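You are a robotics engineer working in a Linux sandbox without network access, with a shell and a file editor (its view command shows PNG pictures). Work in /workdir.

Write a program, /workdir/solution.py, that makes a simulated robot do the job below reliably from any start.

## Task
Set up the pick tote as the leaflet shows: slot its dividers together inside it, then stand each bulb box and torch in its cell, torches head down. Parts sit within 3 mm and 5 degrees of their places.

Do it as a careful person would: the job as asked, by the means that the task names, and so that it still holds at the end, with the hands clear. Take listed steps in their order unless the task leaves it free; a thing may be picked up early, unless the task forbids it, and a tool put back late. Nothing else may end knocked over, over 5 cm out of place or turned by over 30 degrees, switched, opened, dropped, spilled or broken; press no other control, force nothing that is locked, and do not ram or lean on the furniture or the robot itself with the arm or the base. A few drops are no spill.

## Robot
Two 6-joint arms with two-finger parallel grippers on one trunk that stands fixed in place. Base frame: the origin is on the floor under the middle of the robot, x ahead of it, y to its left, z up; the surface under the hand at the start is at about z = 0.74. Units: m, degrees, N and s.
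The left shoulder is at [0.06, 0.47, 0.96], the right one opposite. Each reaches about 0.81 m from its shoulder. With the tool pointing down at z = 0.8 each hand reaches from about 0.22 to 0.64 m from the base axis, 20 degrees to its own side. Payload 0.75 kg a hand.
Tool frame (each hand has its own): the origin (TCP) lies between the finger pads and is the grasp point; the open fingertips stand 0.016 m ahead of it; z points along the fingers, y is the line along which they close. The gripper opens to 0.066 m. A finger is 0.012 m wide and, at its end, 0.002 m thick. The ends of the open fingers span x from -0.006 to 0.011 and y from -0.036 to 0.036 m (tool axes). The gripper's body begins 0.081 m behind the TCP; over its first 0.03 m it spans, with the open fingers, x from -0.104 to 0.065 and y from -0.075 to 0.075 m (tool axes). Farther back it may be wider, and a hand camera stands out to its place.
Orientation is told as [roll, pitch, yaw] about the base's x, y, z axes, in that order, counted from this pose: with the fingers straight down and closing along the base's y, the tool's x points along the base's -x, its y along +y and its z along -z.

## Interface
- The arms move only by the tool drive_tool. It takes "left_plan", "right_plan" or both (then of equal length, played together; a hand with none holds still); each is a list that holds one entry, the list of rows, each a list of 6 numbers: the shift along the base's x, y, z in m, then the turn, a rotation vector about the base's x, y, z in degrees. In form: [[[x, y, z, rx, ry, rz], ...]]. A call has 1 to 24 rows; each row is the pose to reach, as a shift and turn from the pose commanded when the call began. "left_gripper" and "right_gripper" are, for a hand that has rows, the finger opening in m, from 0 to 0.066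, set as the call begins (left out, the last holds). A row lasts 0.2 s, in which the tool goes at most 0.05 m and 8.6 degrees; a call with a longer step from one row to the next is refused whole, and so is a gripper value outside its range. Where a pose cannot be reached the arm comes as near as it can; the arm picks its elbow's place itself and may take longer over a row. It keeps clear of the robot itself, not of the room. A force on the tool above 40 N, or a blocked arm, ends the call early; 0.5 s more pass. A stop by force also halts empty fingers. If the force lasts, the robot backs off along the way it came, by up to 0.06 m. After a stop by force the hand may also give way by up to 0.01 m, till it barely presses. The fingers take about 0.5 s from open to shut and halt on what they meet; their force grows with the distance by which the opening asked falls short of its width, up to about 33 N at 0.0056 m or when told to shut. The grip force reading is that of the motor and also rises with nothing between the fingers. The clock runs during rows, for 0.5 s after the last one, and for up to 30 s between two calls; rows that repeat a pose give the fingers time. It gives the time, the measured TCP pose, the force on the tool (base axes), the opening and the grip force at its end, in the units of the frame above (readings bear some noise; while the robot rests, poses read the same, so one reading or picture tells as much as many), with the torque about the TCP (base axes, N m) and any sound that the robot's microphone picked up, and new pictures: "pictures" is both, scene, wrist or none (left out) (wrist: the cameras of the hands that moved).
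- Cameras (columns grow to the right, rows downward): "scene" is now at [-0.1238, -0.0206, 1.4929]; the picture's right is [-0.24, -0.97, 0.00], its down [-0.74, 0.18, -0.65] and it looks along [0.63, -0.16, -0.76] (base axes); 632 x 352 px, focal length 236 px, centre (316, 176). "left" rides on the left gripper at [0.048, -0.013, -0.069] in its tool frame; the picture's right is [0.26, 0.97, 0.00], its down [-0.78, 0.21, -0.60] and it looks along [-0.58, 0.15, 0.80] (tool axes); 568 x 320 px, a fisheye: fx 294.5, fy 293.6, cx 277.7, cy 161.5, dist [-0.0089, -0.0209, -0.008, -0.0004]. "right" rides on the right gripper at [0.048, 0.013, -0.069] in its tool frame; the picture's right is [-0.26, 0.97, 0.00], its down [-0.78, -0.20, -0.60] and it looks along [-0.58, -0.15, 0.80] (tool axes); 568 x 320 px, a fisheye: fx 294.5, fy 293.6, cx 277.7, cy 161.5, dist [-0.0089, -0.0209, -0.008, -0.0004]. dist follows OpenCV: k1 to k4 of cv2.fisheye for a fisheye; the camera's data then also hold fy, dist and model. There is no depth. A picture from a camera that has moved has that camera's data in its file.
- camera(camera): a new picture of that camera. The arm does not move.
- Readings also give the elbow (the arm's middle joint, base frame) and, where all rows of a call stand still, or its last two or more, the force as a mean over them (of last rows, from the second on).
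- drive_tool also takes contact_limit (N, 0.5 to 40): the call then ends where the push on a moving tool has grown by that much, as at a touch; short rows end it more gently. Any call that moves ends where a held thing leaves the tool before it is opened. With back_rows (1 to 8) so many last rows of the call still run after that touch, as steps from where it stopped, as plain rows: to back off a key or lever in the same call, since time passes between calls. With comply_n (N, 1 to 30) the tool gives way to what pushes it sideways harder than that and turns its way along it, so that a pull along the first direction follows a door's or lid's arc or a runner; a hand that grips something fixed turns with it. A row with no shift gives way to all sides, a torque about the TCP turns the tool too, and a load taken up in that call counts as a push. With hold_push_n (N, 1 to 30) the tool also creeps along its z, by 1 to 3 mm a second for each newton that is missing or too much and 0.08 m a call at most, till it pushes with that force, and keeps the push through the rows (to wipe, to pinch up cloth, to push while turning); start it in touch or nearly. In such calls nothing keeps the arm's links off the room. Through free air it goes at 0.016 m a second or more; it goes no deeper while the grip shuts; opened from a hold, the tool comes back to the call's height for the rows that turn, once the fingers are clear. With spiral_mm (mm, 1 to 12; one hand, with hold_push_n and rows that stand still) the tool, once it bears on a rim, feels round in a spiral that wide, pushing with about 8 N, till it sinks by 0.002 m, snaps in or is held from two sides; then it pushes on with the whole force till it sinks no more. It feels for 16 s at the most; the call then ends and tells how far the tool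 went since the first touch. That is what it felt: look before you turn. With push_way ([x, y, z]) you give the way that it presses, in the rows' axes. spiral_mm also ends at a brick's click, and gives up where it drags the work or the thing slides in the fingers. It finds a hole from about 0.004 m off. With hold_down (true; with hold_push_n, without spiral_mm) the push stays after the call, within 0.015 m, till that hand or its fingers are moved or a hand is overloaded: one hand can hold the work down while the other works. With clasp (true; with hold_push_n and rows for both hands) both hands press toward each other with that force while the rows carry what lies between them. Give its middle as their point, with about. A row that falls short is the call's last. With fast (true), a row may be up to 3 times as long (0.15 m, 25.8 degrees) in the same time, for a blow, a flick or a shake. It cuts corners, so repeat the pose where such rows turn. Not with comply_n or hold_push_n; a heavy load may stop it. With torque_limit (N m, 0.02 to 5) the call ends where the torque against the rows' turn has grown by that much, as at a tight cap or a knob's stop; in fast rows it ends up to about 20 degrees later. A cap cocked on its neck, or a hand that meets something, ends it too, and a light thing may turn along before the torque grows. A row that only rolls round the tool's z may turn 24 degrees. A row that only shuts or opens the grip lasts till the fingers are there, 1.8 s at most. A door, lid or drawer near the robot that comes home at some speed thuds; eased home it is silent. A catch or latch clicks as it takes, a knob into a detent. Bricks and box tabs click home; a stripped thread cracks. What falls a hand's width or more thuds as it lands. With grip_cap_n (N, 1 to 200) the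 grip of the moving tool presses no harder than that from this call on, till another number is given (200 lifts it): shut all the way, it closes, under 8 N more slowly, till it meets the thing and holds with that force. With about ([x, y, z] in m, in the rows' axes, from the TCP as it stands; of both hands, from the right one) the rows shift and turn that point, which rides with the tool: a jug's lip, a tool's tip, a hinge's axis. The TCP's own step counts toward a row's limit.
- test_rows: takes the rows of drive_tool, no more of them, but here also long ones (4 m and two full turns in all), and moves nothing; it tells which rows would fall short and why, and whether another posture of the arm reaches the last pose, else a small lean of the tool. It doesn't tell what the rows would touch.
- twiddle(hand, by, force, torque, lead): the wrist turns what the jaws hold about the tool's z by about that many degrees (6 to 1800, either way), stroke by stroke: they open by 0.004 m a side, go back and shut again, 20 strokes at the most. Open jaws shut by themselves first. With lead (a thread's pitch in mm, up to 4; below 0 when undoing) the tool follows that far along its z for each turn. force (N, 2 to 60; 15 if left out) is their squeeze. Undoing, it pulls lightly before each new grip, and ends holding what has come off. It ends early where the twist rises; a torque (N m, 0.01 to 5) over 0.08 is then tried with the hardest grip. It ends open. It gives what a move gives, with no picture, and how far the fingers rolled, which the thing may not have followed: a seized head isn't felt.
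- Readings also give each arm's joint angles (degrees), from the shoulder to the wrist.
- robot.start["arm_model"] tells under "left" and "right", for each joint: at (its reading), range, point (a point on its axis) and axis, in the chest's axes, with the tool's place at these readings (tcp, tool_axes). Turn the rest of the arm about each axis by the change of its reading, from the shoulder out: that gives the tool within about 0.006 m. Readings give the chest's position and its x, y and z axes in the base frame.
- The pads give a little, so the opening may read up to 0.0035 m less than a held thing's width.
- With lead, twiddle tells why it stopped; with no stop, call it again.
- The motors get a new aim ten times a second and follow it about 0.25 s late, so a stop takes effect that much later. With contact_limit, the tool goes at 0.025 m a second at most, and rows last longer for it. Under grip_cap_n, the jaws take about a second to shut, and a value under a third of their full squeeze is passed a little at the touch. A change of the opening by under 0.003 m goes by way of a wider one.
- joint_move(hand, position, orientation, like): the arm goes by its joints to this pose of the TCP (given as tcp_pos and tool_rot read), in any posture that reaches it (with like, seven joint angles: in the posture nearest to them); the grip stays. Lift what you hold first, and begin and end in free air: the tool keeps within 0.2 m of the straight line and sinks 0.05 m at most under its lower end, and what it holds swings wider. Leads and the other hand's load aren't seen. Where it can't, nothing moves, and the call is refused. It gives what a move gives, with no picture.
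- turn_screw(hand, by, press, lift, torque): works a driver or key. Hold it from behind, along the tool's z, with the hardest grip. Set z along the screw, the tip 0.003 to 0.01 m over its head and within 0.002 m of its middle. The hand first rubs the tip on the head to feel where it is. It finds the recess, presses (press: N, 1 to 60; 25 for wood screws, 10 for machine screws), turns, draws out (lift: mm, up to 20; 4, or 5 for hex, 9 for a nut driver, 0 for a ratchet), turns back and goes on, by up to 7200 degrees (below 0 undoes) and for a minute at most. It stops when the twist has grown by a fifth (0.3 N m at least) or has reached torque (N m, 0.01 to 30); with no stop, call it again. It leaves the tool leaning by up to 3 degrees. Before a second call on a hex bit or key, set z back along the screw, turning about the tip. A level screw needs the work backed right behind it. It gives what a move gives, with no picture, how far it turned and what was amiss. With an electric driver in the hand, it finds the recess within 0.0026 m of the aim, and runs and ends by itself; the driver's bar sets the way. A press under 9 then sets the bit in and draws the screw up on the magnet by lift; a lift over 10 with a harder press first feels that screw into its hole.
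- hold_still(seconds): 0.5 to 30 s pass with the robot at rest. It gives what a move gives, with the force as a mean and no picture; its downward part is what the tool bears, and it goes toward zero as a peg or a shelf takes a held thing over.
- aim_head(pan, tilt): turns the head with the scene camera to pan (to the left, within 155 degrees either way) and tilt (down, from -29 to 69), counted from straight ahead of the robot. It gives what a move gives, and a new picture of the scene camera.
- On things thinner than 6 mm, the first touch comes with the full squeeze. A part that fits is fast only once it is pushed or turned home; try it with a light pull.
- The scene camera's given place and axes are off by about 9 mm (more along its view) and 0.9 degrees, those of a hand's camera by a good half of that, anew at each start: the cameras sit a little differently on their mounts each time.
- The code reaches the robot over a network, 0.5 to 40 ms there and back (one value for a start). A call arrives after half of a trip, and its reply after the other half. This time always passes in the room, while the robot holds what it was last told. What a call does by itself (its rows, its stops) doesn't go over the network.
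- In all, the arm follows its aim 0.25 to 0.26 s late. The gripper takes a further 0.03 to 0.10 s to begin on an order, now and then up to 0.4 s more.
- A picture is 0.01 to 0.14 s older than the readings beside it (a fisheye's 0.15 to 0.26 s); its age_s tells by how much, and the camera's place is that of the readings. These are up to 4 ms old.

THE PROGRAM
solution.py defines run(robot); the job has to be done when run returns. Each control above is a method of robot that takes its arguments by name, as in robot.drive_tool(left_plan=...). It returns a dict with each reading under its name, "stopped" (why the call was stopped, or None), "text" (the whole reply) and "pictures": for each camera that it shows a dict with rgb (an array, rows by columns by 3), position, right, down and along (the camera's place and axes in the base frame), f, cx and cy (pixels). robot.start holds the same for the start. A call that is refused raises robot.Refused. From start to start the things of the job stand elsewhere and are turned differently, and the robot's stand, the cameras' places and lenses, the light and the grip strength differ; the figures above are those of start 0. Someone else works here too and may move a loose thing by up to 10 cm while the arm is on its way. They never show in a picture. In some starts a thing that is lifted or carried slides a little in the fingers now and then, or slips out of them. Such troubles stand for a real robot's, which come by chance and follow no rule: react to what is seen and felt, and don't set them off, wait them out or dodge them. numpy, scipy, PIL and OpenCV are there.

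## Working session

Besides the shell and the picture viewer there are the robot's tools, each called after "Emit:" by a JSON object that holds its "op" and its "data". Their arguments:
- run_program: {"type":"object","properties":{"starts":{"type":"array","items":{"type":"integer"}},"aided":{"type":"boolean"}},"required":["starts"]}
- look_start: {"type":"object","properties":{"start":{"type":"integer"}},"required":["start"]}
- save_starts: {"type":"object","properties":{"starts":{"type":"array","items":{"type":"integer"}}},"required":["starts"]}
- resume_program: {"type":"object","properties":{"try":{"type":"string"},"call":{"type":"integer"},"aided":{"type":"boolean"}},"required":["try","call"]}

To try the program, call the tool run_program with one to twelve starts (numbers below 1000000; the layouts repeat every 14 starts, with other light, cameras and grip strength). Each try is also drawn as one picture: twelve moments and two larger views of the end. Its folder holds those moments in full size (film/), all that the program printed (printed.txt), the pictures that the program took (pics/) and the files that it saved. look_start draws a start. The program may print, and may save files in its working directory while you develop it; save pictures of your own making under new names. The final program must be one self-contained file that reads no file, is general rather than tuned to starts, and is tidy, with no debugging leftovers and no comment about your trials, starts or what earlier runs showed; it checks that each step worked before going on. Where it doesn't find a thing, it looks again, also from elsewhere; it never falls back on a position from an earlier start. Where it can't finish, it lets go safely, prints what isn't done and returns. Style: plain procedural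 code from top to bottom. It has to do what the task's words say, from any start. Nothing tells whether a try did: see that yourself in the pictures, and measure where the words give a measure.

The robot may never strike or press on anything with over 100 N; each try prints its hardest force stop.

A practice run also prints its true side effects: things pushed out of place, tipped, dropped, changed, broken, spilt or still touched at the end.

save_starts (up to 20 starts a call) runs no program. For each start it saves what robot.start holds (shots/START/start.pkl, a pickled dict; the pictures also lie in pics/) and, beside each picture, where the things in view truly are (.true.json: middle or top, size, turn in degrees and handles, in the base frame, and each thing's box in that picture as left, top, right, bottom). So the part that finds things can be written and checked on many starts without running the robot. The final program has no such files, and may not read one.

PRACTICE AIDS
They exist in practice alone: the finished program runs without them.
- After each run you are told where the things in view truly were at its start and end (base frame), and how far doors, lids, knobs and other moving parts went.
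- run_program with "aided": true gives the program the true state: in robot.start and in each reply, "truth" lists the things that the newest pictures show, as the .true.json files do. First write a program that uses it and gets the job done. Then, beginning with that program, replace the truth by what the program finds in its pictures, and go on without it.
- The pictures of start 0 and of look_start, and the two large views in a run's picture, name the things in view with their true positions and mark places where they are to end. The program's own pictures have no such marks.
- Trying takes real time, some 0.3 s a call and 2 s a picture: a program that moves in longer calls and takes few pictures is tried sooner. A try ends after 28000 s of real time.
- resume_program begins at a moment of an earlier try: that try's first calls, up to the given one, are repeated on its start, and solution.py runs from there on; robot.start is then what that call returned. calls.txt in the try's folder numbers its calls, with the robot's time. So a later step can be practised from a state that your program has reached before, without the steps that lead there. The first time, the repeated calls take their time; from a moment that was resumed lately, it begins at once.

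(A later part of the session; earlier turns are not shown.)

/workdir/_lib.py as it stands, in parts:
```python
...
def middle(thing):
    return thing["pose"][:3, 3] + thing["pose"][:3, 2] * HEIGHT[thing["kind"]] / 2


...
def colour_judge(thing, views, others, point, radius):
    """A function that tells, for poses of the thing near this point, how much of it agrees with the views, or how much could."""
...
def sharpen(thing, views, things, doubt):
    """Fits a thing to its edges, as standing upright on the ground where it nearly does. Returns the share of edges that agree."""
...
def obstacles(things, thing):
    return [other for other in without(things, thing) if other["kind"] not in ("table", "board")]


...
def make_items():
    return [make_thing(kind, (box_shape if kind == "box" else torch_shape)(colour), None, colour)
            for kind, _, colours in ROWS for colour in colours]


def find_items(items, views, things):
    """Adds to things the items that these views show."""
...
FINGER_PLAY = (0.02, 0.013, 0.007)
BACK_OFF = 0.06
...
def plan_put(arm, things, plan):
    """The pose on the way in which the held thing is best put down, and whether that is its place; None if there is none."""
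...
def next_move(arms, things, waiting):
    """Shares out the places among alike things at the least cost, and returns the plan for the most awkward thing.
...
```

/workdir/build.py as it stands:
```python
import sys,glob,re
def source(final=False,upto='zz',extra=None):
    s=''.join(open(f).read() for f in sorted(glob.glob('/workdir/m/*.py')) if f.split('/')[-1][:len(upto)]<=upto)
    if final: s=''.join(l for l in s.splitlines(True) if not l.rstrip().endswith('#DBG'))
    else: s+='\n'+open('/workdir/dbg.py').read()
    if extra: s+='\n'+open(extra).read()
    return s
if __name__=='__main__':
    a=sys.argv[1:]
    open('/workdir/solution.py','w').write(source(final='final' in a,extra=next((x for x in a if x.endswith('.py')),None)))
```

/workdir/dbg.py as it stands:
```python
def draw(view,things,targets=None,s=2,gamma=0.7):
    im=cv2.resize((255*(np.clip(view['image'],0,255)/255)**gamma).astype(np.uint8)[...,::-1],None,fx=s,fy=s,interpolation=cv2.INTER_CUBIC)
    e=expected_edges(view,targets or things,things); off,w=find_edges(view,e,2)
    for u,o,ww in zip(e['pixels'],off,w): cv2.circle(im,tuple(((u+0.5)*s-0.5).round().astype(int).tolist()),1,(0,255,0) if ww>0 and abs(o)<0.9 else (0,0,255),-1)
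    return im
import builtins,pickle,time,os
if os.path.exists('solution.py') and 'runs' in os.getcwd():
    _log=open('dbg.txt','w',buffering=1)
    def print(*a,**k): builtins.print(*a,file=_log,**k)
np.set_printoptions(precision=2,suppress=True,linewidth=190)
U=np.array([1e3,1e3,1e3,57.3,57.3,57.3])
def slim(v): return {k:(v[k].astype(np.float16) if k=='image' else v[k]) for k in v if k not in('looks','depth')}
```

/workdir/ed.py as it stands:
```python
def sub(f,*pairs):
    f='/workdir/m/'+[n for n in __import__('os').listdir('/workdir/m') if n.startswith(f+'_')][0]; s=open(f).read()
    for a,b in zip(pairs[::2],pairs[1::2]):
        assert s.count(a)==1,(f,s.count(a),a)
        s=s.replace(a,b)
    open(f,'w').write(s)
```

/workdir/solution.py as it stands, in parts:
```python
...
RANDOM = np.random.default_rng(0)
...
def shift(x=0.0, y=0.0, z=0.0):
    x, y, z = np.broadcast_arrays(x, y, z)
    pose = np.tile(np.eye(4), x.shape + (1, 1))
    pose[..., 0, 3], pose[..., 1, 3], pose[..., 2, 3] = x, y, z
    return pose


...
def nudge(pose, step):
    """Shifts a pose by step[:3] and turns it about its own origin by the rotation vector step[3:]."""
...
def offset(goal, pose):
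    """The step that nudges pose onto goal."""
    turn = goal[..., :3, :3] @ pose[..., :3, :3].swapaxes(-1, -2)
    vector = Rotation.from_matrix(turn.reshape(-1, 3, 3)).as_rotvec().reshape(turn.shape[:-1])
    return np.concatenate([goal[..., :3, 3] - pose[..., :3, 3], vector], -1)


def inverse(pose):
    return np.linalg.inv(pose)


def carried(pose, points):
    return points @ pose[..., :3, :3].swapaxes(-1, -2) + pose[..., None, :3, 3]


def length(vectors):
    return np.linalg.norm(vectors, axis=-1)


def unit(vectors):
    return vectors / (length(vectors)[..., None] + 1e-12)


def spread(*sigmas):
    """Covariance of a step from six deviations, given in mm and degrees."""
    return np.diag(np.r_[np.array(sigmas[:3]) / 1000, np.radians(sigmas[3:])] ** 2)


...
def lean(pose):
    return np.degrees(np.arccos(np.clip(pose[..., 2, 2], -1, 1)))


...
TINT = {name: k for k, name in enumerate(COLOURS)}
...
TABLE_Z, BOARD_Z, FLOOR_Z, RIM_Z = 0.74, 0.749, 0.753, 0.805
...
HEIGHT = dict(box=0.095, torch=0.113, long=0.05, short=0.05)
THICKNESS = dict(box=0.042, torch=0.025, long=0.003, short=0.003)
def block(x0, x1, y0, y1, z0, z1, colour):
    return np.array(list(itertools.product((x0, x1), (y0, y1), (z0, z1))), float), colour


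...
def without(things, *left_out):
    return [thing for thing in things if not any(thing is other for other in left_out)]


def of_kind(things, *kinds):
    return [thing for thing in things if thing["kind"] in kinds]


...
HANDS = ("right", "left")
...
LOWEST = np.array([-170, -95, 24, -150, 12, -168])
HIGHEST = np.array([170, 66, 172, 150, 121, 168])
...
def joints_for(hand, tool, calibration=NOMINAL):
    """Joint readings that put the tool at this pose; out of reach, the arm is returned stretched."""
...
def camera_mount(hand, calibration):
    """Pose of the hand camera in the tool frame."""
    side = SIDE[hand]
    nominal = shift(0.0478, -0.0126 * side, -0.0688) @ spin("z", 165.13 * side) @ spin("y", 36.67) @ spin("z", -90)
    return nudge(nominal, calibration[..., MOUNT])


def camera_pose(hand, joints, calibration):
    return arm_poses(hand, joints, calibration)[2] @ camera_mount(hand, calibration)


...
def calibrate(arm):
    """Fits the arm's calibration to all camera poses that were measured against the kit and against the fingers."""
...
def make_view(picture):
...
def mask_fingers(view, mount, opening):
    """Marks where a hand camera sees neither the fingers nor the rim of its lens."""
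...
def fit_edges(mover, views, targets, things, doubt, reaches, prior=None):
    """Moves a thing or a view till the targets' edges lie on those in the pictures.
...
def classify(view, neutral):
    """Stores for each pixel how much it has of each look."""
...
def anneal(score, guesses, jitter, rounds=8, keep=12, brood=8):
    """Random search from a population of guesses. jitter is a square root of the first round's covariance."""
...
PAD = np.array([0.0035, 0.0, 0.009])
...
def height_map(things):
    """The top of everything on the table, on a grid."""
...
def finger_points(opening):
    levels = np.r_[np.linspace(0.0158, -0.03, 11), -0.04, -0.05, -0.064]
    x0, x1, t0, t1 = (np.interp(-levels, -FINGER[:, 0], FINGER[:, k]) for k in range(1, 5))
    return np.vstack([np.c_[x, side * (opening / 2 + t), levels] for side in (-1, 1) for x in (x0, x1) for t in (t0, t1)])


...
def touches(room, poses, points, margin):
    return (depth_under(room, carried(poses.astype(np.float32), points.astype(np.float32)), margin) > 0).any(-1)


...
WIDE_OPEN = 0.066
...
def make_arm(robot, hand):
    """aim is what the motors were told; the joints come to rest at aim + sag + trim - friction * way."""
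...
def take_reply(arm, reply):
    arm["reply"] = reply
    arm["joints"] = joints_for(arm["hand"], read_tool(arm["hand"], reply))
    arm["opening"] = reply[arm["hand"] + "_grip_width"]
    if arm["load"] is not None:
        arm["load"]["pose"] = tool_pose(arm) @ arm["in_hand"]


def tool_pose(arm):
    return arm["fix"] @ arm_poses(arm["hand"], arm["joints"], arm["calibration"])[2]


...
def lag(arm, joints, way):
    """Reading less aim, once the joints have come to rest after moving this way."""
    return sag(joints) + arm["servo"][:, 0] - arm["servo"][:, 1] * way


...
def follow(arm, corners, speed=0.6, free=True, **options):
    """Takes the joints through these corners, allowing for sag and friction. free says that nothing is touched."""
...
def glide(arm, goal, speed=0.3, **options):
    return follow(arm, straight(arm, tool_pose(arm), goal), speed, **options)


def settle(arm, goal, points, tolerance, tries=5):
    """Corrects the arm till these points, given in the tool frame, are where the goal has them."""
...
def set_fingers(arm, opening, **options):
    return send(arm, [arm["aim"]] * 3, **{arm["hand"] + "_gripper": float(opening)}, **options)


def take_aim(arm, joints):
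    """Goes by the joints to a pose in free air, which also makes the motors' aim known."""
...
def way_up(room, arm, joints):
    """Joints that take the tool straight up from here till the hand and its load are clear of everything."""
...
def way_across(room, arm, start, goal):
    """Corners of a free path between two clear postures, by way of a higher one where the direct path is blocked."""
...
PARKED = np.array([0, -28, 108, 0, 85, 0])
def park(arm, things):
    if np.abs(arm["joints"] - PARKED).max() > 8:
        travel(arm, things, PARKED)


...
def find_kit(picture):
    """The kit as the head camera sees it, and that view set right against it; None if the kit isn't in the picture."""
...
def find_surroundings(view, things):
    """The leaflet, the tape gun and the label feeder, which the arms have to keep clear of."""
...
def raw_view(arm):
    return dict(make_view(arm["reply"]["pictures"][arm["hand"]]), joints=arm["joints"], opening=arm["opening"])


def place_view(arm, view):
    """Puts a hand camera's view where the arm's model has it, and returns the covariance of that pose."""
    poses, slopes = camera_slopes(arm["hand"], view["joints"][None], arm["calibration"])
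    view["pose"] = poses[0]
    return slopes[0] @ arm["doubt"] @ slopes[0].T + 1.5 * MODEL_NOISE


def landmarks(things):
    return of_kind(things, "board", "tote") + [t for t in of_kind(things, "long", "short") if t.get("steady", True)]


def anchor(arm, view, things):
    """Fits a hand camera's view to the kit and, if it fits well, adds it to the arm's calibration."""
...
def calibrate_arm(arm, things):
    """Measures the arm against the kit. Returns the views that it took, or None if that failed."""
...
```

View /workdir/start0/pics/000_scene.png

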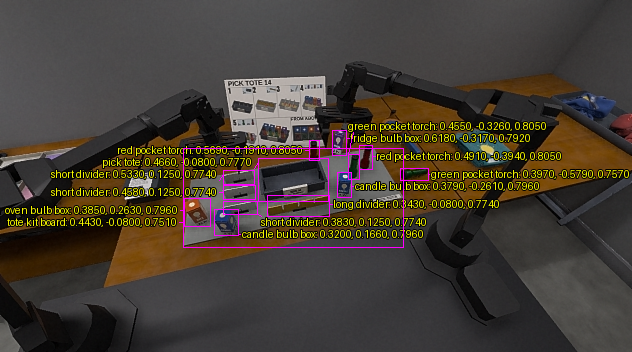

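```bash
cd /workdir; cat > e1.py <<'EOF'
from ed import sub
sub('b','''    tint, upward = np.zeros(len(rays), int), np.zeros(len(rays))''','''    tint, upward = np.full(len(rays), TINT["tote"]), np.ones(len(rays))''')
sub('f','''        extra = options if rows is calls[-1] else {key: options[key] for key in options if key != "pictures"}
        take_reply(arm, arm["robot"].drive_tool(**{hand + "_plan": [steps.tolist()]}, **extra))
''','''        take_reply(arm, arm["robot"].drive_tool(**{hand + "_plan": [steps.tolist()]}, **options))
''','''    calls = np.array_split(aims, (len(aims) + 23) // 24)
    for rows in calls:
''','''    for rows in np.array_split(aims, (len(aims) + 23) // 24):
''','''aims + aims[-1:] * 3 * ("pictures" in options), **options)''','''aims + aims[-1:], **options)''',
'''def travel(arm, things, goal, **options):
    """Up, across and down to the goal's joints."""
    room = height_map(without(things, arm["load"]))
    rising = way_up(room, arm, arm["joints"])
    if not arm["aim_known"]:
        follow(arm, rising)
        take_aim(arm, arm["joints"] - lag(arm, arm["joints"], 0))
        rising = rising[-1:]
    sinking = way_up(room, arm, goal)[::-1]
    corners = np.vstack([rising, way_across(room, arm, rising[-1], sinking[0]), sinking])
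    arm["fix"] = np.eye(4)
    return follow(arm, corners, 0.75 if arm["load"] is None else 0.6, **options)
''','''def airspace(arm, things):
    """The room for long moves, which stay higher than any loose thing can be, wherever it is."""
    return {0: np.maximum(height_map(without(things, arm["load"]))[0], BOARD_Z + HEIGHT["torch"])}


def rise(arm, things):
    rising = way_up(airspace(arm, things), arm, arm["joints"])
    stopped = follow(arm, rising, 0.35) if len(rising) > 2 else None
    if not arm["aim_known"]:
        take_aim(arm, arm["joints"] - lag(arm, arm["joints"], 0))
    return stopped


def travel(arm, things, goal, **options):
    """Up, and across to the lowest clear pose over the goal's joints."""
    stopped, room = rise(arm, things), airspace(arm, things)
    arm["fix"] = np.eye(4)
    corners = way_across(room, arm, way_up(room, arm, arm["joints"])[-1], way_up(room, arm, goal)[-1])
    return stopped or follow(arm, corners, 0.75 if arm["load"] is None else 0.55, **options)
''')
sub('g','''def raw_view(arm):
    return dict(make_view(arm["reply"]["pictures"][arm["hand"]]), joints=arm["joints"], opening=arm["opening"])
''','''def raw_view(arm):
    """A picture from the hand, once the arm has come to rest."""
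    take_reply(arm, arm["robot"].hold_still(seconds=0.5))
    return dict(make_view(arm["robot"].camera(camera=arm["hand"])["pictures"][arm["hand"]]), joints=arm["joints"])
''','''    view["pose"] = poses[0]
''','''    view["pose"] = arm["fix"] @ poses[0]
''','''def landmarks(things):
    return of_kind(things, "board", "tote") + [t for t in of_kind(things, "long", "short") if t.get("steady", True)]


''','','''landmarks(things), things, doubt''','''landmarks, things, doubt''','''    prior = view["pose"]
    blur''','''    prior, landmarks = view["pose"], of_kind(without(things, arm["load"]), "board", "tote", "long", "short")
    blur''','''joints[novelty.argmax()], pictures="wrist", **{arm["hand"] + "_gripper": WIDE_OPEN})''','''joints[novelty.argmax()], **{arm["hand"] + "_gripper": WIDE_OPEN})''',
'''    if good:
        alone = nudge(view["pose"], np.linalg.solve(weight + 1e-3 * inverse(doubt), np.linalg.solve(doubt, offset(view["pose"], prior))))
        arm["sights"].append((view["joints"], alone, weight))
        calibrate(arm)
    else:
        view["pose"] = prior
''','''    if not good:
        view["pose"] = prior
    elif all(np.abs(joints - view["joints"]).max() > 12 for joints, _, _ in arm["sights"]):
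        alone = nudge(view["pose"], np.linalg.solve(weight + 1e-3 * inverse(doubt), np.linalg.solve(doubt, offset(view["pose"], prior))))
        arm["sights"].append((view["joints"], alone, weight))
        calibrate(arm)
''')
EOF
python3 e1.py
cat > m/j_handle.py <<'EOF'


# ---------------------------------------------------------------- looking from the hand

def doubt_about(pivot, pose, *sigmas):
    """The covariance of a pose, from deviations along and about the axes of another pose."""
    axes, lever = pivot[:3, :3], pose[:3, 3] - pivot[:3, 3]
    slopes = np.block([[axes, np.cross(axes.T, lever).T], [np.zeros((3, 3)), axes]])
    return slopes @ spread(*sigmas) @ slopes.T


def track(thing, views, things, doubt):
    """Fits a thing anew within its doubt. Returns the shares of its colours and of its edges that agree with the views."""
    prior, root = thing["pose"], np.linalg.cholesky(doubt)
    judge = colour_judge(thing, views, obstacles(things, thing), middle(thing), 0.13 if thing["kind"] == "long" else 0.08)
    whole = judge(prior[None], whole=True)[0] + 1e-6
    step, _ = anneal(lambda steps: judge(nudge(prior, steps @ root.T)) / whole - 0.006 * (steps * steps).sum(1),
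                     np.vstack([np.zeros(6), 1.5 * RANDOM.normal(size=(100, 6))]), 0.5 * np.eye(6), 6, 6, 8)
    fits = []
    for start in (prior, nudge(prior, root @ step)):
        thing["pose"] = start
        agree, expected, _ = fit_edges(thing, views, [thing], things, doubt, (10, 6, 4, 3, 2), prior)
        fits.append((judge(thing["pose"][None])[0] / (judge(thing["pose"][None], whole=True)[0] + 0.02), agree / (expected + 5), thing["pose"]))
        print("      track", thing["colour"], "%.2f %d/%d" % (fits[-1][0], agree, expected), (offset(thing["pose"], prior) * U).round(1))  #DBG
    share, fit, thing["pose"] = max(fits, key=lambda fit: fit[0] + fit[1])
    return share, fit


def fit_load(arm, view, things):
    """Measures how the held thing sits in the fingers. Returns whether it is still there."""
    thing, tool = arm["load"], tool_pose(arm)
    doubt = doubt_about(tool @ shift(*PAD), thing["pose"], 3, 0.4, 3, 0.8, 5, 0.8)
    share, fit = track(thing, [view], things, doubt)
    arm["in_hand"] = inverse(tool) @ thing["pose"]
    return share > 0.25 or fit > 0.5


def look(arm, things):
    """Takes a picture from the hand, and from it corrects where the hand and its load are against the kit."""
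    view = raw_view(arm)
    mask_fingers(view, camera_mount(arm["hand"], arm["calibration"]), arm["opening"])
    classify(view, arm["neutral"])
    place_view(arm, view)
    dbg_state(arm, view, things)  #DBG
    view["holds"] = arm["load"] is not None and fit_load(arm, view, things)
    view["anchored"] = anchor(arm, view, things)
    arm["fix"] = view["pose"] @ inverse(camera_pose(arm["hand"], arm["joints"], arm["calibration"]))
    take_reply(arm, arm["reply"])
    dbg_show(view, things)  #DBG
    return view


def find_again(thing, views, things):
    """Checks that a resting thing is about where it was, and corrects its pose."""
    before = thing["pose"]
    centre = before @ shift(z=HEIGHT[thing["kind"]] / 2)
    sigmas = (0.6, 2, 1, 1, 2, 0.6) if thing["kind"] in ("long", "short") else (3, 3, 3, 3, 3, 5)
    share, fit = track(thing, views, things, doubt_about(centre, before, *sigmas))
    if share < 0.3 or fit < 0.3:
        thing["pose"] = before
        return False
    if thing["kind"] in ("box", "torch"):
        sharpen(thing, views, things, spread(1, 1, 1, 1, 1, 2))
    return True


# ---------------------------------------------------------------- picking up and putting down

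def widest_opening(things, thing, tool):
    """The widest opening with which the fingers get to and from this pose past the other things."""
    room, way = height_map(without(things, thing)), tool @ shift(z=np.linspace(0, -BACK_OFF, 5))
    openings = THICKNESS[thing["kind"]] + np.array(FINGER_PLAY)
    return next((opening for opening in openings if not touches(room, way, finger_points(opening), 3).any()), openings[-1])


def squared(thing, in_hand):
    """How a thing sits once the closing fingers have centred it and turned it to lie flat between them."""
    across = in_hand[:3, 0] * np.sign(in_hand[1, 0])
    if thing["kind"] == "torch":
        across = unit(np.array([0, 1, 0]) - in_hand[1, 2] * in_hand[:3, 2])
    held = shift(*(in_hand[:3, 3] + in_hand[:3, 2] * ((PAD - in_hand[:3, 3]) @ in_hand[:3, 2])))
    turned = nudge(held, np.r_[0, 0, 0, np.cross(across, [0, 1, 0])]) @ inverse(held) @ in_hand
    return shift(y=-turned[1, 3]) @ turned


def pick(plan, things):
    """Grips and lifts a thing. Returns None, or what went wrong."""
    arm, thing, grip = plan["arm"], plan["thing"], plan["grip"]
    fingers, views = arm["hand"] + "_gripper", []
    travel(arm, things, np.clip(joints_for(arm["hand"], thing["pose"] @ grip @ shift(z=-BACK_OFF), arm["calibration"]), LOWEST, HIGHEST),
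           **{fingers: WIDE_OPEN})
    for back in (BACK_OFF, 0.025):
        views.append(look(arm, things))
        if not find_again(thing, views, things):
            return "not there"
        tool = thing["pose"] @ grip
        opening = widest_opening(things, thing, tool)
        glide(arm, tool @ shift(z=-back), 0.25, **{fingers: opening})
    settle(arm, tool @ shift(z=-back), PAD[None], 0.0015)
    glide(arm, tool, 0.15)
    settle(arm, tool, PAD[None], 0.0015, 3)
    set_fingers(arm, 0)
    print("   gripped", arm["opening"], arm["reply"][arm["hand"] + "_gripper_force"], (offset(tool_pose(arm), tool) * U).round(1))  #DBG
    if not -0.007 < arm["opening"] - THICKNESS[thing["kind"]] < 0.006:
        let_go(arm, opening)
        return "missed"
    arm["load"], arm["in_hand"], thing["placed"] = thing, squared(thing, inverse(tool_pose(arm)) @ thing["pose"]), False
    glide(arm, shift(z=0.025) @ tool_pose(arm), 0.15, free=False)
    rise(arm, things)
    return None if look(arm, things)["holds"] else "lost"


def let_go(arm, opening):
    """Opens the fingers and draws them back along themselves."""
    arm["load"] = None
    set_fingers(arm, opening)
    glide(arm, tool_pose(arm) @ shift(z=-BACK_OFF), 0.2, free=False)


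def miss_of(thing, goal):
    """How far each corner of a thing is from where the goal has it."""
    return carried(thing["pose"], thing["shape"]["corners"]) - carried(goal, thing["shape"]["corners"])


def steer(arm, things, goal, tolerance):
    """Brings the held thing to a pose in free air, by sight. Returns whether it is still held."""
    thing = arm["load"]
    for _ in range(4):
        tool, corners = goal @ inverse(arm["in_hand"]), carried(arm["in_hand"], thing["shape"]["corners"])
        settle(arm, tool, corners, 0.8 * tolerance)
        if not look(arm, things)["holds"]:
            return False
        print("    steer", (offset(thing["pose"], goal) * U).round(1), "%.1f" % (1e3 * length(miss_of(thing, goal)).max()))  #DBG
        if length(miss_of(thing, goal)).max() < tolerance:
            break
    return True


def put(arm, things, goal):
    """Lowers the held thing to a pose and lets it go there. Returns None, or what went wrong."""
    thing = arm["load"]
    slotted = thing["kind"] in ("long", "short")
    travel(arm, things, np.clip(joints_for(arm["hand"], goal @ inverse(arm["in_hand"]), arm["calibration"]), LOWEST, HIGHEST))
    if not look(arm, things)["holds"]:
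        return "lost"
    for _ in range(4):
        glide(arm, shift(z=0.058) @ goal @ inverse(arm["in_hand"]), 0.25)
        if not steer(arm, things, shift(z=0.057) @ goal, 0.0015 if slotted else 0.003):
            return "lost"
        for height in (0.038, 0.005):
            glide(arm, shift(z=height) @ goal @ inverse(arm["in_hand"]), 0.1, free=not slotted)
            if not look(arm, things)["holds"]:
                return "lost"
            print("    lowered", height, (offset(thing["pose"], shift(z=height) @ goal) * U).round(1), arm["reply"][arm["hand"] + "_contact_force"])  #DBG
            if miss_of(thing, shift(z=height) @ goal)[:, 2].max() > 0.005:
                break
        else:
            break
    else:
        return "jammed"
    if not slotted and length(miss_of(thing, shift(z=0.005) @ goal)).max() > 0.0018:
        steer(arm, things, shift(z=0.005) @ goal, 0.0018)
    glide(arm, shift(z=-0.002) @ goal @ inverse(arm["in_hand"]), 0.08, free=False)
    print("    down", (offset(thing["pose"], goal) * U).round(1))  #DBG
    opening = widest_opening(things, thing, tool_pose(arm))
    thing["pose"] = goal
    let_go(arm, opening)
    return None if find_again(thing, [look(arm, things)], things) else "not there"
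EOF
cat >> dbg.py <<'EOF'
_N=[0]
def dbg_state(arm,view,things):
    _N[0]+=1; print('  look',_N[0],arm['hand'],'t=%.0f'%arm['reply']['time_s'],arm['joints'].round(0),'w %.4f'%arm['opening'])
    if 'runs' not in os.getcwd(): return
    os.makedirs('st',exist_ok=True)
    pickle.dump(dict(view=dict(slim(view),image=view['image'].round().astype(np.uint8)),arm={k:arm[k] for k in arm if k not in('robot','reply','load')},load=[i for i,t in enumerate(things) if t is arm['load']],things=[{k:t[k] for k in t if k not in('shape','views')} for t in things]),open('st/%03d.pkl'%_N[0],'wb'))
def dbg_show(view,things):
    if 'runs' in os.getcwd(): cv2.imwrite('st/%03d.jpg'%_N[0],draw(view,things,[t for t in things if t['kind']!='table'],s=2))
EOF
cat > x2.py <<'EOF'
def run(robot):
    arms=[make_arm(robot,h) for h in HANDS]
    for arm in arms: take_aim(arm,PARKED.astype(float))
    things,view=find_kit(robot.aim_head(pan=0,tilt=48)['pictures']['scene'])
    things+=find_surroundings(view,things); views=[view]
    for arm in arms:
        views+=calibrate_arm(arm,things); park(arm,things)
    find_items(make_items(),views,things)
    for kind in ('long','short','box','torch'):
        for _ in range(7):
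            w=[t for t in of_kind(things,kind) if not t['placed']]
            if not w: break
            plan=next_move(arms,things,w)
            if plan is None: print('STUCK'); break
            arm,thing=plan['arm'],plan['thing']
            print('PLAN',thing['kind'],thing['colour'],thing['pose'][:3,3],arm['hand'],'cost %.1f tilt %d'%(plan['cost'],180-lean(thing['pose']@plan['grip'])))
            for other in without(arms,arm): park(other,things)
            r=pick(plan,things); print('PICK',r)
            if r: return
            goal,final=plan_put(arm,things,plan)
            r=put(arm,things,goal); print('PUT',r,final,(offset(thing['pose'],goal)*U).round(1))
            if r: return
            thing['placed']=final
    for arm in arms: park(arm,things)
EOF
python3 build.py x2.py; python3 -c "import ast;ast.parse(open('/workdir/solution.py').read())"
```

```text
(no output)
```

Emit:
{"op": "run_program", "data": {"starts": [0]}}

```text
start 0: the program ran to its end; ended at 187 s after 91 calls; force stops 0; side effects: none; picture: runs/012_start0/film.png
truly, at the start (base frame, m): long divider middle [0.343, -0.08, 0.774], turned -90.0 degrees; short divider middle [0.383, 0.125, 0.774], turned -90.0 degrees; short divider middle [0.458, 0.125, 0.774], turned -90.0 degrees; short divider middle [0.533, 0.125, 0.774], turned -90.0 degrees; candle bulb box middle [0.379, -0.261, 0.796], turned 159.0 degrees; candle bulb box middle [0.32, 0.166, 0.796], turned -107.0 degrees; oven bulb box middle [0.385, 0.263, 0.796], turned -165.0 degrees; fridge bulb box middle [0.618, -0.317, 0.792], turned -123.0 degrees; red pocket torch middle [0.491, -0.394, 0.805], turned 166.0 degrees; green pocket torch middle [0.455, -0.326, 0.805], turned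 -179.0 degrees; green pocket torch middle [0.397, -0.579, 0.757], turned 155.0 degrees; red pocket torch middle [0.569, -0.191, 0.805], turned -176.0 degrees; pick tote middle [0.466, -0.08, 0.777], turned -90.0 degrees; tote kit board middle [0.443, -0.08, 0.751], turned -90.0 degrees
truly, at the end (base frame, m): long divider middle [0.468, -0.079, 0.778], turned 90.0 degrees; short divider middle [0.383, 0.125, 0.774], turned -90.0 degrees; short divider middle [0.458, 0.125, 0.774], turned -90.0 degrees; short divider middle [0.533, 0.125, 0.774], turned -90.0 degrees; candle bulb box middle [0.379, -0.261, 0.796], turned 159.0 degrees; candle bulb box middle [0.32, 0.166, 0.796], turned -107.0 degrees; oven bulb box middle [0.385, 0.263, 0.796], turned -165.0 degrees; fridge bulb box middle [0.618, -0.317, 0.792], turned -123.0 degrees; red pocket torch middle [0.491, -0.394, 0.805], turned 166.0 degrees; green pocket torch middle [0.455, -0.326, 0.805], turned -179.0 degrees; green pocket torch middle [0.397, -0.579, 0.757], turned 155.0 degrees; red pocket torch middle [0.569, -0.191, 0.805], turned -176.0 degrees; pick tote middle [0.466, -0.08, 0.777], turned -90.0 degrees; tote kit board middle [0.443, -0.08, 0.751], turned -90.0 degrees; tote leaflet middle [0.785, -0.082, 0.873], turned -99.0 degrees; shipping label middle [0.543, 0.465, 0.815], turned -90.0 degrees
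```

```bash
cd /workdir; grep -v "search\|anchor .* blur [1-9][0-9]" runs/012_start0/dbg.txt | sed -n '16,200p' | cut -c1-170
```

```text
   anchor left blur 3.4 [(338, 446)] [-0.44  0.11  0.22 -0.05 -0.15  0.07] True
   anchor left blur 3.4 [(758, 926)] [ 0.18  0.65  0.63 -0.07  0.01  0.03] True
PLAN long yellow [ 0.35 -0.07  0.75] right cost 0.0 tilt 7
  look 1 right t=127 [ 61.  42.  52. -15.  96. -31.] w 0.0660
   anchor right blur 3.1 [(482, 539)] [ 0.18 -0.21  0.51  0.06  0.23 -0.12] True
      track yellow 0.96 89/107 [ 0.1 -0.4  0.   0.1 -0.1 -0. ]
      track yellow 0.96 89/107 [ 0.1 -0.4  0.   0.1 -0.1 -0. ]
  look 2 right t=131 [ 61.  45.  60. -15.  84. -30.] w 0.0230
   anchor right blur 2.9 [(241, 271)] [ 0.53 -0.03  0.28 -0.13 -0.07  0.07] True
      track yellow 0.97 175/219 [-0. -0. -0. -0.  0.  0.]
      track yellow 0.97 175/219 [-0. -0. -0. -0.  0.  0.]
      settle 0.82 [-0.12 -0.18  0.4   0.12 -0.4  -0.16]
      settle 0.88 [ 0.04  0.03 -0.16  0.11  0.23 -0.08]
   gripped 0.0018 32.9 [ 0.4 -0.6 -0.7  0.  -0.2  0. ]
  look 3 right t=142 [ 60.  40.  49. -15. 101. -32.] w 0.0018
      track yellow 0.72 32/40 [ 0.1  0.  -0.2 -0.3 -0.2 -0.1]
      track yellow 0.72 32/40 [ 0.1  0.  -0.2 -0.3 -0.2 -0.1]
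   anchor right blur 2.9 [(216, 224)] [-0.57 -0.28  0.26  0.    0.12 -0.11] True
PICK None
  look 4 right t=154 [ 44.  43.  45.  -5.  90. 132.] w 0.0018
      track yellow -0.25 36/43 [ 0.2 -1.6 -3.4 -2.6  0.1 -0.2]
      track yellow -0.25 36/43 [ 0.2 -1.6 -3.4 -2.6  0.1 -0.3]
   anchor right blur 2.9 [(204, 234)] [ 0.37  0.2   0.01  0.06 -0.12 -0.2 ] True
      settle 4.09 [-0.07  0.2   0.31  0.34 -0.17 -0.51]
      settle 1.30 [-0.06  0.12 -0.45  0.04  0.52 -0.04]
      settle 0.52 [-0.06  0.06 -0.08  0.06  0.06 -0.03]
  look 5 right t=160 [ 43.  44.  62.  -2.  70. 128.] w 0.0018
      track yellow 0.95 35/43 [-0.   0.9 -0.5  0.3 -0.   0.1]
      track yellow 0.95 36/43 [-0.   0.9 -0.5  0.3 -0.   0.1]
   anchor right blur 2.8 [(156, 186)] [ 0.38 -0.26  0.15 -0.04  0.05  0.05] True
    steer [ 0.2  0.9 -0.1  0.4 -0.   0.1] 1.3
  look 6 right t=163 [ 43.  45.  64.  -2.  67. 128.] w 0.0018
      track yellow 0.97 35/44 [-0.1 -0.5 -0.6 -0.7  0.1  0.1]
      track yellow 0.97 35/44 [-0.1 -0.5 -0.6 -0.7  0.1  0.1]
   anchor right blur 2.7 [(135, 175)] [0.18 0.15 0.01 0.06 0.05 0.  ] True
    lowered 0.038 [ 0.6  0.2  0.6 -0.3 -0.  -0. ] [0.2, 1.2, 1.8]
  look 7 right t=167 [ 43.  47.  66.  -1.  63. 127.] w 0.0018
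      track yellow 0.94 29/44 [-0.  -0.3 -0.2 -0.3  0.  -0. ]
      track yellow 0.94 29/44 [-0.  -0.3 -0.2 -0.3  0.  -0. ]
   anchor right blur 2.8 [(106, 149)] [ 0.02 -0.01  0.09  0.04  0.1   0.05] True
    lowered 0.005 [ 0.3  0.5  1.2 -0.2 -0.1  0.2] [0.6, 2.4, 1.6]
    down [ 0.4  1.8  0.4  0.3  0.1 -0.1]
  look 8 right t=174 [ 42.  41.  66.  -1.  68. 126.] w 0.0228
   anchor right blur 2.7 [(245, 321)] [-0.65 -0.18  0.33 -0.02 -0.18 -0.05] True
      track yellow 0.88 96/118 [ 0.   1.1 -0.1  0.1  0.1 -0.1]
      track yellow 0.88 96/118 [ 0.   1.1 -0.1  0.1  0.1 -0.1]
PUT None True [ 0.   1.1 -0.1  0.1  0.1 -0.1]
PLAN short white [0.39 0.13 0.75] left cost 1.3 tilt 16
  look 9 left t=187 [-55.  46.  46.  11. 101.  33.] w 0.0660
   anchor left blur 3.0 [(593, 686)] [-0.04 -0.26 -0.4   0.1   0.03 -0.05] True
      track white 0.26 43/44 [ 0.   0.   0.  -0.  -0.1 -0. ]
      track white 0.26 43/44 [ 0.   0.   0.  -0.  -0.1 -0. ]
PICK not there
```

```bash
cd /workdir; cat > st.py <<'EOF'
import sys,cv2,glob,numpy as np
# st.py RUN n n n ... : montage of overlays
run=sorted(glob.glob('/workdir/runs/%03d_start%s'%(int(sys.argv[1].split('_')[0]),(sys.argv[1].split('_')+['*'])[1])))[0]
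ims=[]
for n in sys.argv[2:]:
    im=cv2.imread('%s/st/%03d.jpg'%(run,int(n))); cv2.putText(im,n,(10,40),0,1.3,(0,255,255),3); ims.append(im)
cols=1 if len(ims)==1 else 2 if len(ims)<=6 else 3
s={1:1,2:0.7,3:0.5}[cols]
ims=[cv2.resize(i,None,fx=s,fy=s,interpolation=cv2.INTER_AREA) for i in ims]
while len(ims)%cols: ims.append(ims[0]*0)
cv2.imwrite('/workdir/view/a.png',np.vstack([np.hstack(ims[i:i+cols]) for i in range(0,len(ims),cols)]))
EOF
python3 st.py 12 2 3 4 5 7 9
```

```text
(no output)
```

View /workdir/view/a.png

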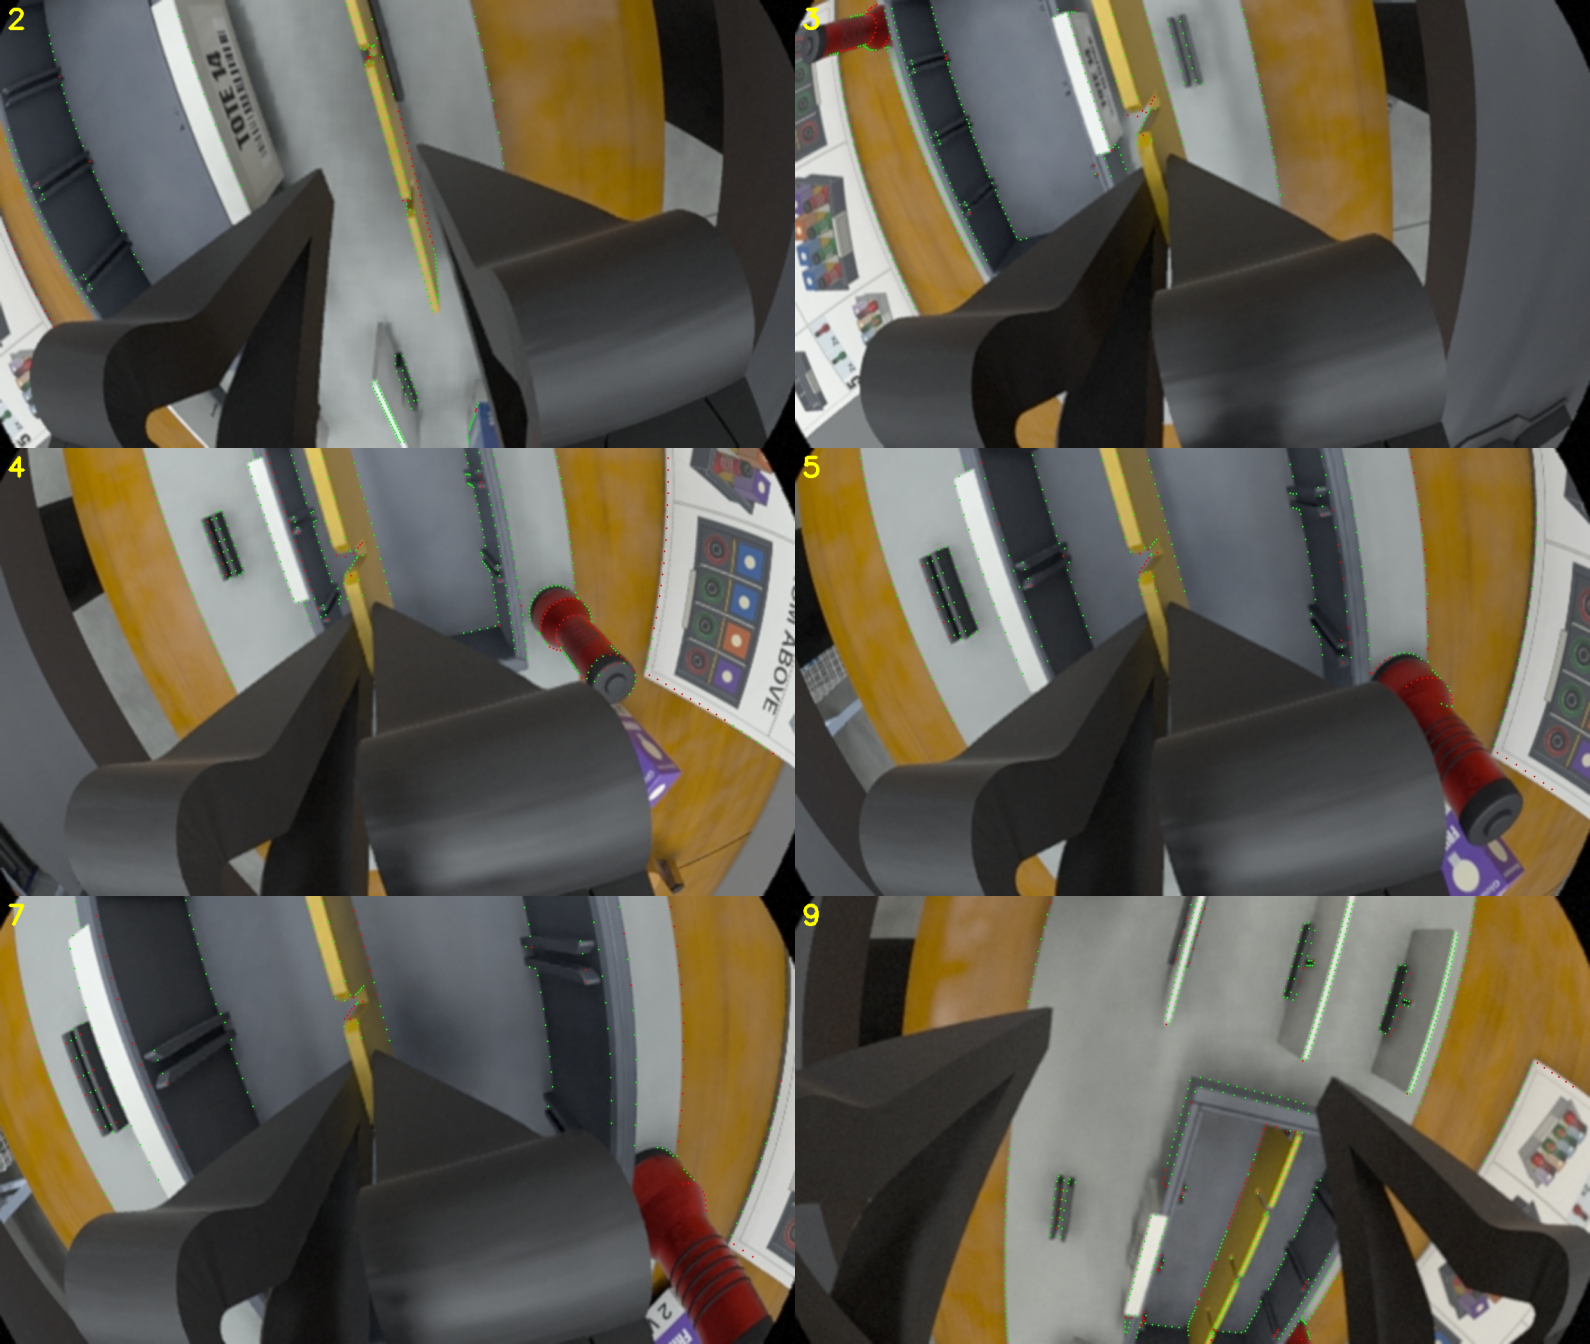

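```bash
cd /workdir; cat > e1.py <<'EOF'
from ed import sub
sub('j','''    if share < 0.3 or fit < 0.3:
''','''    if fit < 0.5 and (share < 0.3 or fit < 0.3):
''')
EOF
python3 e1.py; python3 build.py x2.py; cat > lg.sh <<'EOF'
#!/bin/bash
# lg.sh RUNDIR : short log
grep -v "search\|anchor .*True\|settle\|track\|^kit\|^leaflet\|^gun\|^feeder\|^fingers" $1/dbg.txt | cut -c1-${2:-150}
EOF
chmod +x lg.sh
```

```text
(no output)
```

Emit:
{"op": "run_program", "data": {"starts": [0]}}

```text
start 0: the program ran to its end; ended at 221 s after 133 calls; force stops 0; side effects: tote long is still touched; picture: runs/013_start0/film.png
truly, at the start (base frame, m): long divider middle [0.343, -0.08, 0.774], turned -90.0 degrees; short divider middle [0.383, 0.125, 0.774], turned -90.0 degrees; short divider middle [0.458, 0.125, 0.774], turned -90.0 degrees; short divider middle [0.533, 0.125, 0.774], turned -90.0 degrees; candle bulb box middle [0.379, -0.261, 0.796], turned 159.0 degrees; candle bulb box middle [0.32, 0.166, 0.796], turned -107.0 degrees; oven bulb box middle [0.385, 0.263, 0.796], turned -165.0 degrees; fridge bulb box middle [0.618, -0.317, 0.792], turned -123.0 degrees; red pocket torch middle [0.491, -0.394, 0.805], turned 166.0 degrees; green pocket torch middle [0.455, -0.326, 0.805], turned -179.0 degrees; green pocket torch middle [0.397, -0.579, 0.757], turned 155.0 degrees; red pocket torch middle [0.569, -0.191, 0.805], turned -176.0 degrees; pick tote middle [0.466, -0.08, 0.777], turned -90.0 degrees; tote kit board middle [0.443, -0.08, 0.751], turned -90.0 degrees
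truly, at the end (base frame, m): long divider middle [0.47, -0.079, 0.82], turned 90.0 degrees; short divider middle [0.383, 0.125, 0.774], turned -90.0 degrees; short divider middle [0.458, 0.125, 0.774], turned -90.0 degrees; short divider middle [0.533, 0.125, 0.774], turned -90.0 degrees; candle bulb box middle [0.379, -0.261, 0.796], turned 159.0 degrees; candle bulb box middle [0.32, 0.166, 0.796], turned -107.0 degrees; oven bulb box middle [0.385, 0.263, 0.796], turned -165.0 degrees; fridge bulb box middle [0.618, -0.317, 0.792], turned -123.0 degrees; red pocket torch middle [0.491, -0.394, 0.805], turned 166.0 degrees; green pocket torch middle [0.455, -0.326, 0.805], turned -179.0 degrees; green pocket torch middle [0.397, -0.579, 0.757], turned 155.0 degrees; red pocket torch middle [0.569, -0.191, 0.805], turned -176.0 degrees; pick tote middle [0.467, -0.079, 0.777], turned -89.0 degrees; tote kit board middle [0.443, -0.08, 0.751], turned -90.0 degrees; tote leaflet middle [0.785, -0.082, 0.873], turned -99.0 degrees; shipping label middle [0.543, 0.465, 0.815], turned -90.0 degrees
```

```bash
cd /workdir; ./lg.sh runs/013_start0 | grep -v "  look"
```

```text
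PLAN long yellow [ 0.35 -0.07  0.75] right cost 0.0 tilt 7
   gripped 0.0018 33.7 [-0.4  0.1 -0.5 -0.2 -0.2  0.2]
PICK None
    steer [0.8 0.8 0.3 0.6 0.  0.1] 1.7
    steer [ 0.5  0.5  0.8  0.2 -0.  -0. ] 1.3
    lowered 0.038 [ 1.9  1.8  6.4  1.3 -0.3 -0.5] [0.8, -1.5, 5.1]
    steer [-0.   0.6  0.6  0.7 -0.3  0.2] 2.1
    steer [ 1.6  0.2  0.3  0.5 -0.4 -0.2] 2.3
    steer [ 0.2  0.1  0.5  0.2  0.  -0.1] 1.0
    lowered 0.038 [ 1.1  1.2  4.1  2.5 -0.2 -0.2] [0.0, 0.3, 3.4]
    steer [ 0.6  0.4 -0.3  0.4 -0.3 -0.2] 1.2
    lowered 0.038 [ 1.8  1.4  4.6  1.4 -0.5 -0.4] [-0.8, -1.7, 3.9]
    steer [-0.7  0.5  0.7  0.9 -0.   0.1] 2.7
    steer [ 0.8  1.1  0.7  0.2 -0.2 -0.1] 1.9
    steer [-0.3 -0.3  0.5  0.  -0.   0.1] 0.7
    lowered 0.038 [ 0.7  0.8  2.9  2.5  0.1 -0. ] [-0.7, -2.3, 4.2]
PUT jammed True [ 0.7  0.8 40.9  2.5  0.1 -0. ]
```

```bash
cd /workdir; sed -n '/PICK None/,$p' runs/013_start0/dbg.txt | awk '!/track/ || NR%2' | cut -c1-130 | head -90; python3 st.py 13 6 7 11 18
```

```text
PICK None
  look 4 right t=156 [ 43.  42.  46.  -4.  90. 132.] w 0.0018
      track yellow 0.14 34/42 [ 0.  -0.1 -0.2 -0.7 -0.1  0.1]
   anchor right blur 2.9 [(195, 227)] [ 0.35  0.25  0.03  0.1  -0.07 -0.16] True
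      settle 1.84 [-0.03 -0.16  0.31  0.08 -0.52  0.27]
      settle 0.80 [-0.   -0.16  0.23 -0.02 -0.1   0.2 ]
  look 5 right t=162 [ 43.  45.  61.  -3.  72. 129.] w 0.0018
      track yellow 0.96 34/43 [ 0.   0.6 -0.1  0.5  0.  -0.1]
   anchor right blur 2.8 [(151, 187)] [ 0.48 -0.28  0.43 -0.01  0.03  0.02] True
    steer [0.8 0.8 0.3 0.6 0.  0.1] 1.7
      settle 1.69 [ 0.2   0.07 -0.16 -0.53  0.39  0.52]
      settle 1.19 [ 0.05  0.08 -0.04 -0.05  0.14  0.05]
  look 6 right t=164 [ 43.  45.  61.  -4.  72. 130.] w 0.0018
      track yellow 0.97 33/43 [ 0.  -0.  -0.1 -0.1 -0.  -0. ]
   anchor right blur 2.7 [(148, 187)] [ 0.02  0.01  0.22  0.07  0.09 -0.  ] True
    steer [ 0.5  0.5  0.8  0.2 -0.  -0. ] 1.3
  look 7 right t=167 [ 43.  45.  62.  -4.  69. 130.] w 0.0018
      track yellow 0.97 33/44 [-0.2  0.2  0.2  0.6  0.2 -0.1]
   anchor right blur 2.7 [(137, 177)] [-0.04 -0.18 -0.46  0.02 -0.05 -0.01] True
    lowered 0.038 [ 1.9  1.8  6.4  1.3 -0.3 -0.5] [0.8, -1.5, 5.1]
      settle 1.44 [ 0.09  0.01  0.08 -0.14  0.12  0.3 ]
      settle 2.13 [ 0.07  0.13 -0.1   0.12  0.09 -0.38]
      settle 2.33 [ 0.05  0.03  0.22 -0.14 -0.05  0.17]
      settle 1.02 [ 0.02  0.11 -0.18 -0.2   0.19  0.14]
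  look 8 right t=174 [ 43.  45.  60.  -4.  72. 130.] w 0.0018
      track yellow 0.97 34/43 [ 0.2  0.4  0.3  0.5 -0.3  0.2]
   anchor right blur 2.7 [(144, 187)] [ 0.19 -0.27  0.12 -0.02  0.01  0.  ] True
    steer [-0.   0.6  0.6  0.7 -0.3  0.2] 2.1
      settle 2.10 [ 0.11  0.57 -1.06 -0.42  1.1   0.53]
      settle 2.46 [ 0.08  0.13  0.18 -0.08 -0.27  0.  ]
      settle 1.60 [ 0.04  0.09 -0.37 -0.05  0.17 -0.08]
      settle 1.25 [ 0.04 -0.03 -0.18 -0.06  0.24 -0.08]
      settle 1.52 [ 0.03 -0.04  0.03  0.24 -0.07 -0.04]
  look 9 right t=180 [ 44.  45.  59.  -5.  73. 131.] w 0.0018
      track yellow 0.97 32/43 [ 0.   0.1  0.   0.4 -0.  -0. ]
   anchor right blur 2.7 [(146, 186)] [-0.13  0.17  0.14  0.07  0.07 -0.05] True
    steer [ 1.6  0.2  0.3  0.5 -0.4 -0.2] 2.3
      settle 2.34 [ 0.13  0.37 -0.71 -0.14  0.98  0.08]
      settle 2.20 [ 0.04  0.22 -0.1  -0.18  0.01 -0.04]
      settle 1.34 [ 0.05  0.08  0.05 -0.17 -0.14 -0.02]
      settle 1.50 [ 0.01  0.07  0.01  0.18  0.16 -0.06]
      settle 1.29 [ 0.01  0.09 -0.07  0.21 -0.06 -0.05]
  look 10 right t=188 [ 44.  46.  59.  -5.  74. 131.] w 0.0018
      track yellow 0.97 32/43 [-0.   0.  -0.1  0.   0.   0. ]
   anchor right blur 2.7 [(140, 186)] [-0.15 -0.16 -0.04 -0.01 -0.01 -0.01] True
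    steer [ 0.2  0.1  0.5  0.2  0.  -0.1] 1.0
  look 11 right t=191 [ 44.  47.  60.  -5.  71. 131.] w 0.0018
      track yellow 0.96 28/37 [-0.3  1.3  0.6  2.2  0.2  0.3]
   anchor right blur 2.7 [(120, 172)] [-0.64 -0.27 -0.49  0.01 -0.13 -0.17] True
    lowered 0.038 [ 1.1  1.2  4.1  2.5 -0.2 -0.2] [0.0, 0.3, 3.4]
      settle 3.03 [ 0.12  0.06 -0.65 -0.13  0.61  0.04]
      settle 1.57 [ 0.06 -0.03  0.23 -0.09 -0.11 -0.03]
      settle 1.51 [ 0.06  0.    0.18 -0.09 -0.08  0.06]
      settle 1.16 [ 0.04  0.05 -0.24 -0.08  0.43 -0.01]
  look 12 right t=198 [ 44.  47.  56.  -7.  76. 132.] w 0.0018
      track yellow 0.96 28/37 [ 0.3  0.  -0.3  0.1 -0.2 -0.1]
   anchor right blur 2.7 [(135, 186)] [-0.15 -0.1   0.61  0.05  0.03 -0.01] True
    steer [ 0.6  0.4 -0.3  0.4 -0.3 -0.2] 1.2
  look 13 right t=201 [ 44.  48.  57.  -7.  74. 132.] w 0.0018
      track yellow 0.97 27/35 [-0.   1.   0.6  1.1  0.  -0. ]
   anchor right blur 2.7 [(122, 175)] [ 0.15 -0.16 -0.16  0.01 -0.04 -0.07] True
    lowered 0.038 [ 1.8  1.4  4.6  1.4 -0.5 -0.4] [-0.8, -1.7, 3.9]
      settle 1.86 [-0.06 -0.26  0.32 -0.04 -0.36  0.12]
      settle 1.40 [-0.1  -0.11  0.05  0.02  0.11  0.03]
      settle 1.44 [-0.09  0.01  0.08  0.01  0.09 -0.04]
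      settle 0.92 [-0.08 -0.03  0.14  0.02 -0.21 -0.01]
  look 14 right t=207 [ 45.  48.  54.  -8.  79. 132.] w 0.0018
      track yellow 0.94 29/36 [ 0.1  0.5  0.3  1.  -0.1  0. ]
   anchor right blur 2.7 [(138, 184)] [-0.09 -0.25  0.09  0.01  0.02  0.  ] True
    steer [-0.7  0.5  0.7  0.9 -0.   0.1] 2.7
      settle 2.71 [ 0.21  0.8  -1.45 -0.7   1.24  0.48]
      settle 1.53 [-0.03  0.43 -0.59  0.    0.41 -0.15]
      settle 1.46 [-0.04  0.24 -0.28 -0.    0.28 -0.14]
      settle 1.39 [-0.03  0.12 -0.12 -0.    0.24 -0.12]
      settle 1.54 [-0.01  0.09 -0.26  0.23  0.07 -0.14]
  look 15 right t=214 [ 45.  49.  52.  -9.  80. 133.] w 0.0018
      track yellow 0.93 28/36 [-0.   0.1 -0.1  0.1 -0.  -0. ]
   anchor right blur 2.7 [(138, 187)] [-0.22  0.07 -0.09  0.07 -0.01  0.01] True
    steer [ 0.8  1.1  0.7  0.2 -0.2 -0.1] 1.9
      settle 1.91 [-0.02  0.03  0.06 -0.05  0.2  -0.14]
      settle 2.40 [-0.01 -0.    0.11 -0.1  -0.6  -0.09]
      settle 0.64 [-0.01  0.03  0.04  0.04 -0.1   0.07]
  look 16 right t=218 [ 45.  49.  52.  -9.  81. 133.] w 0.0018
      track yellow 0.94 28/36 [ 0.   0.  -0.   0.1 -0.  -0. ]
   anchor right blur 2.7 [(134, 185)] [-0.16 -0.16 -0.02 -0.01  0.02 -0.01] True
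    steer [-0.3 -0.3  0.5  0.  -0.   0.1] 0.7
  look 17 right t=221 [ 45.  50.  53.  -9.  78. 133.] w 0.0018
      track yellow 0.94 29/36 [-0.3  1.6  0.8  2.5  0.3  0.2]
   anchor right blur 2.7 [(111, 175)] [-0.69 -0.31 -0.19 -0.03 -0.09 -0.12] True
    lowered 0.038 [ 0.7  0.8  2.9  2.5  0.1 -0. ] [-0.7, -2.3, 4.2][ WARN:0@0.040] global loadsave.cpp:275 findDecoder imread_('/workdir/runs/013_start0/st/018.jpg'): can't open/read file: check file path/integrity
Traceback (most recent call last):
  File "/workdir/st.py", line 9, in <module>
    ims=[cv2.resize(i,None,fx=s,fy=s,interpolation=cv2.INTER_AREA) for i in ims]
         ~~~~~~~~~~^^^^^^^^^^^^^^^^^^^^^^^^^^^^^^^^^^^^^^^^^^^^^^^
cv2.error: OpenCV(4.12.0) /io/opencv/modules/imgproc/src/resize.cpp:4208: error: (-215:Assertion failed) !ssize.empty() in function 'resize'
```

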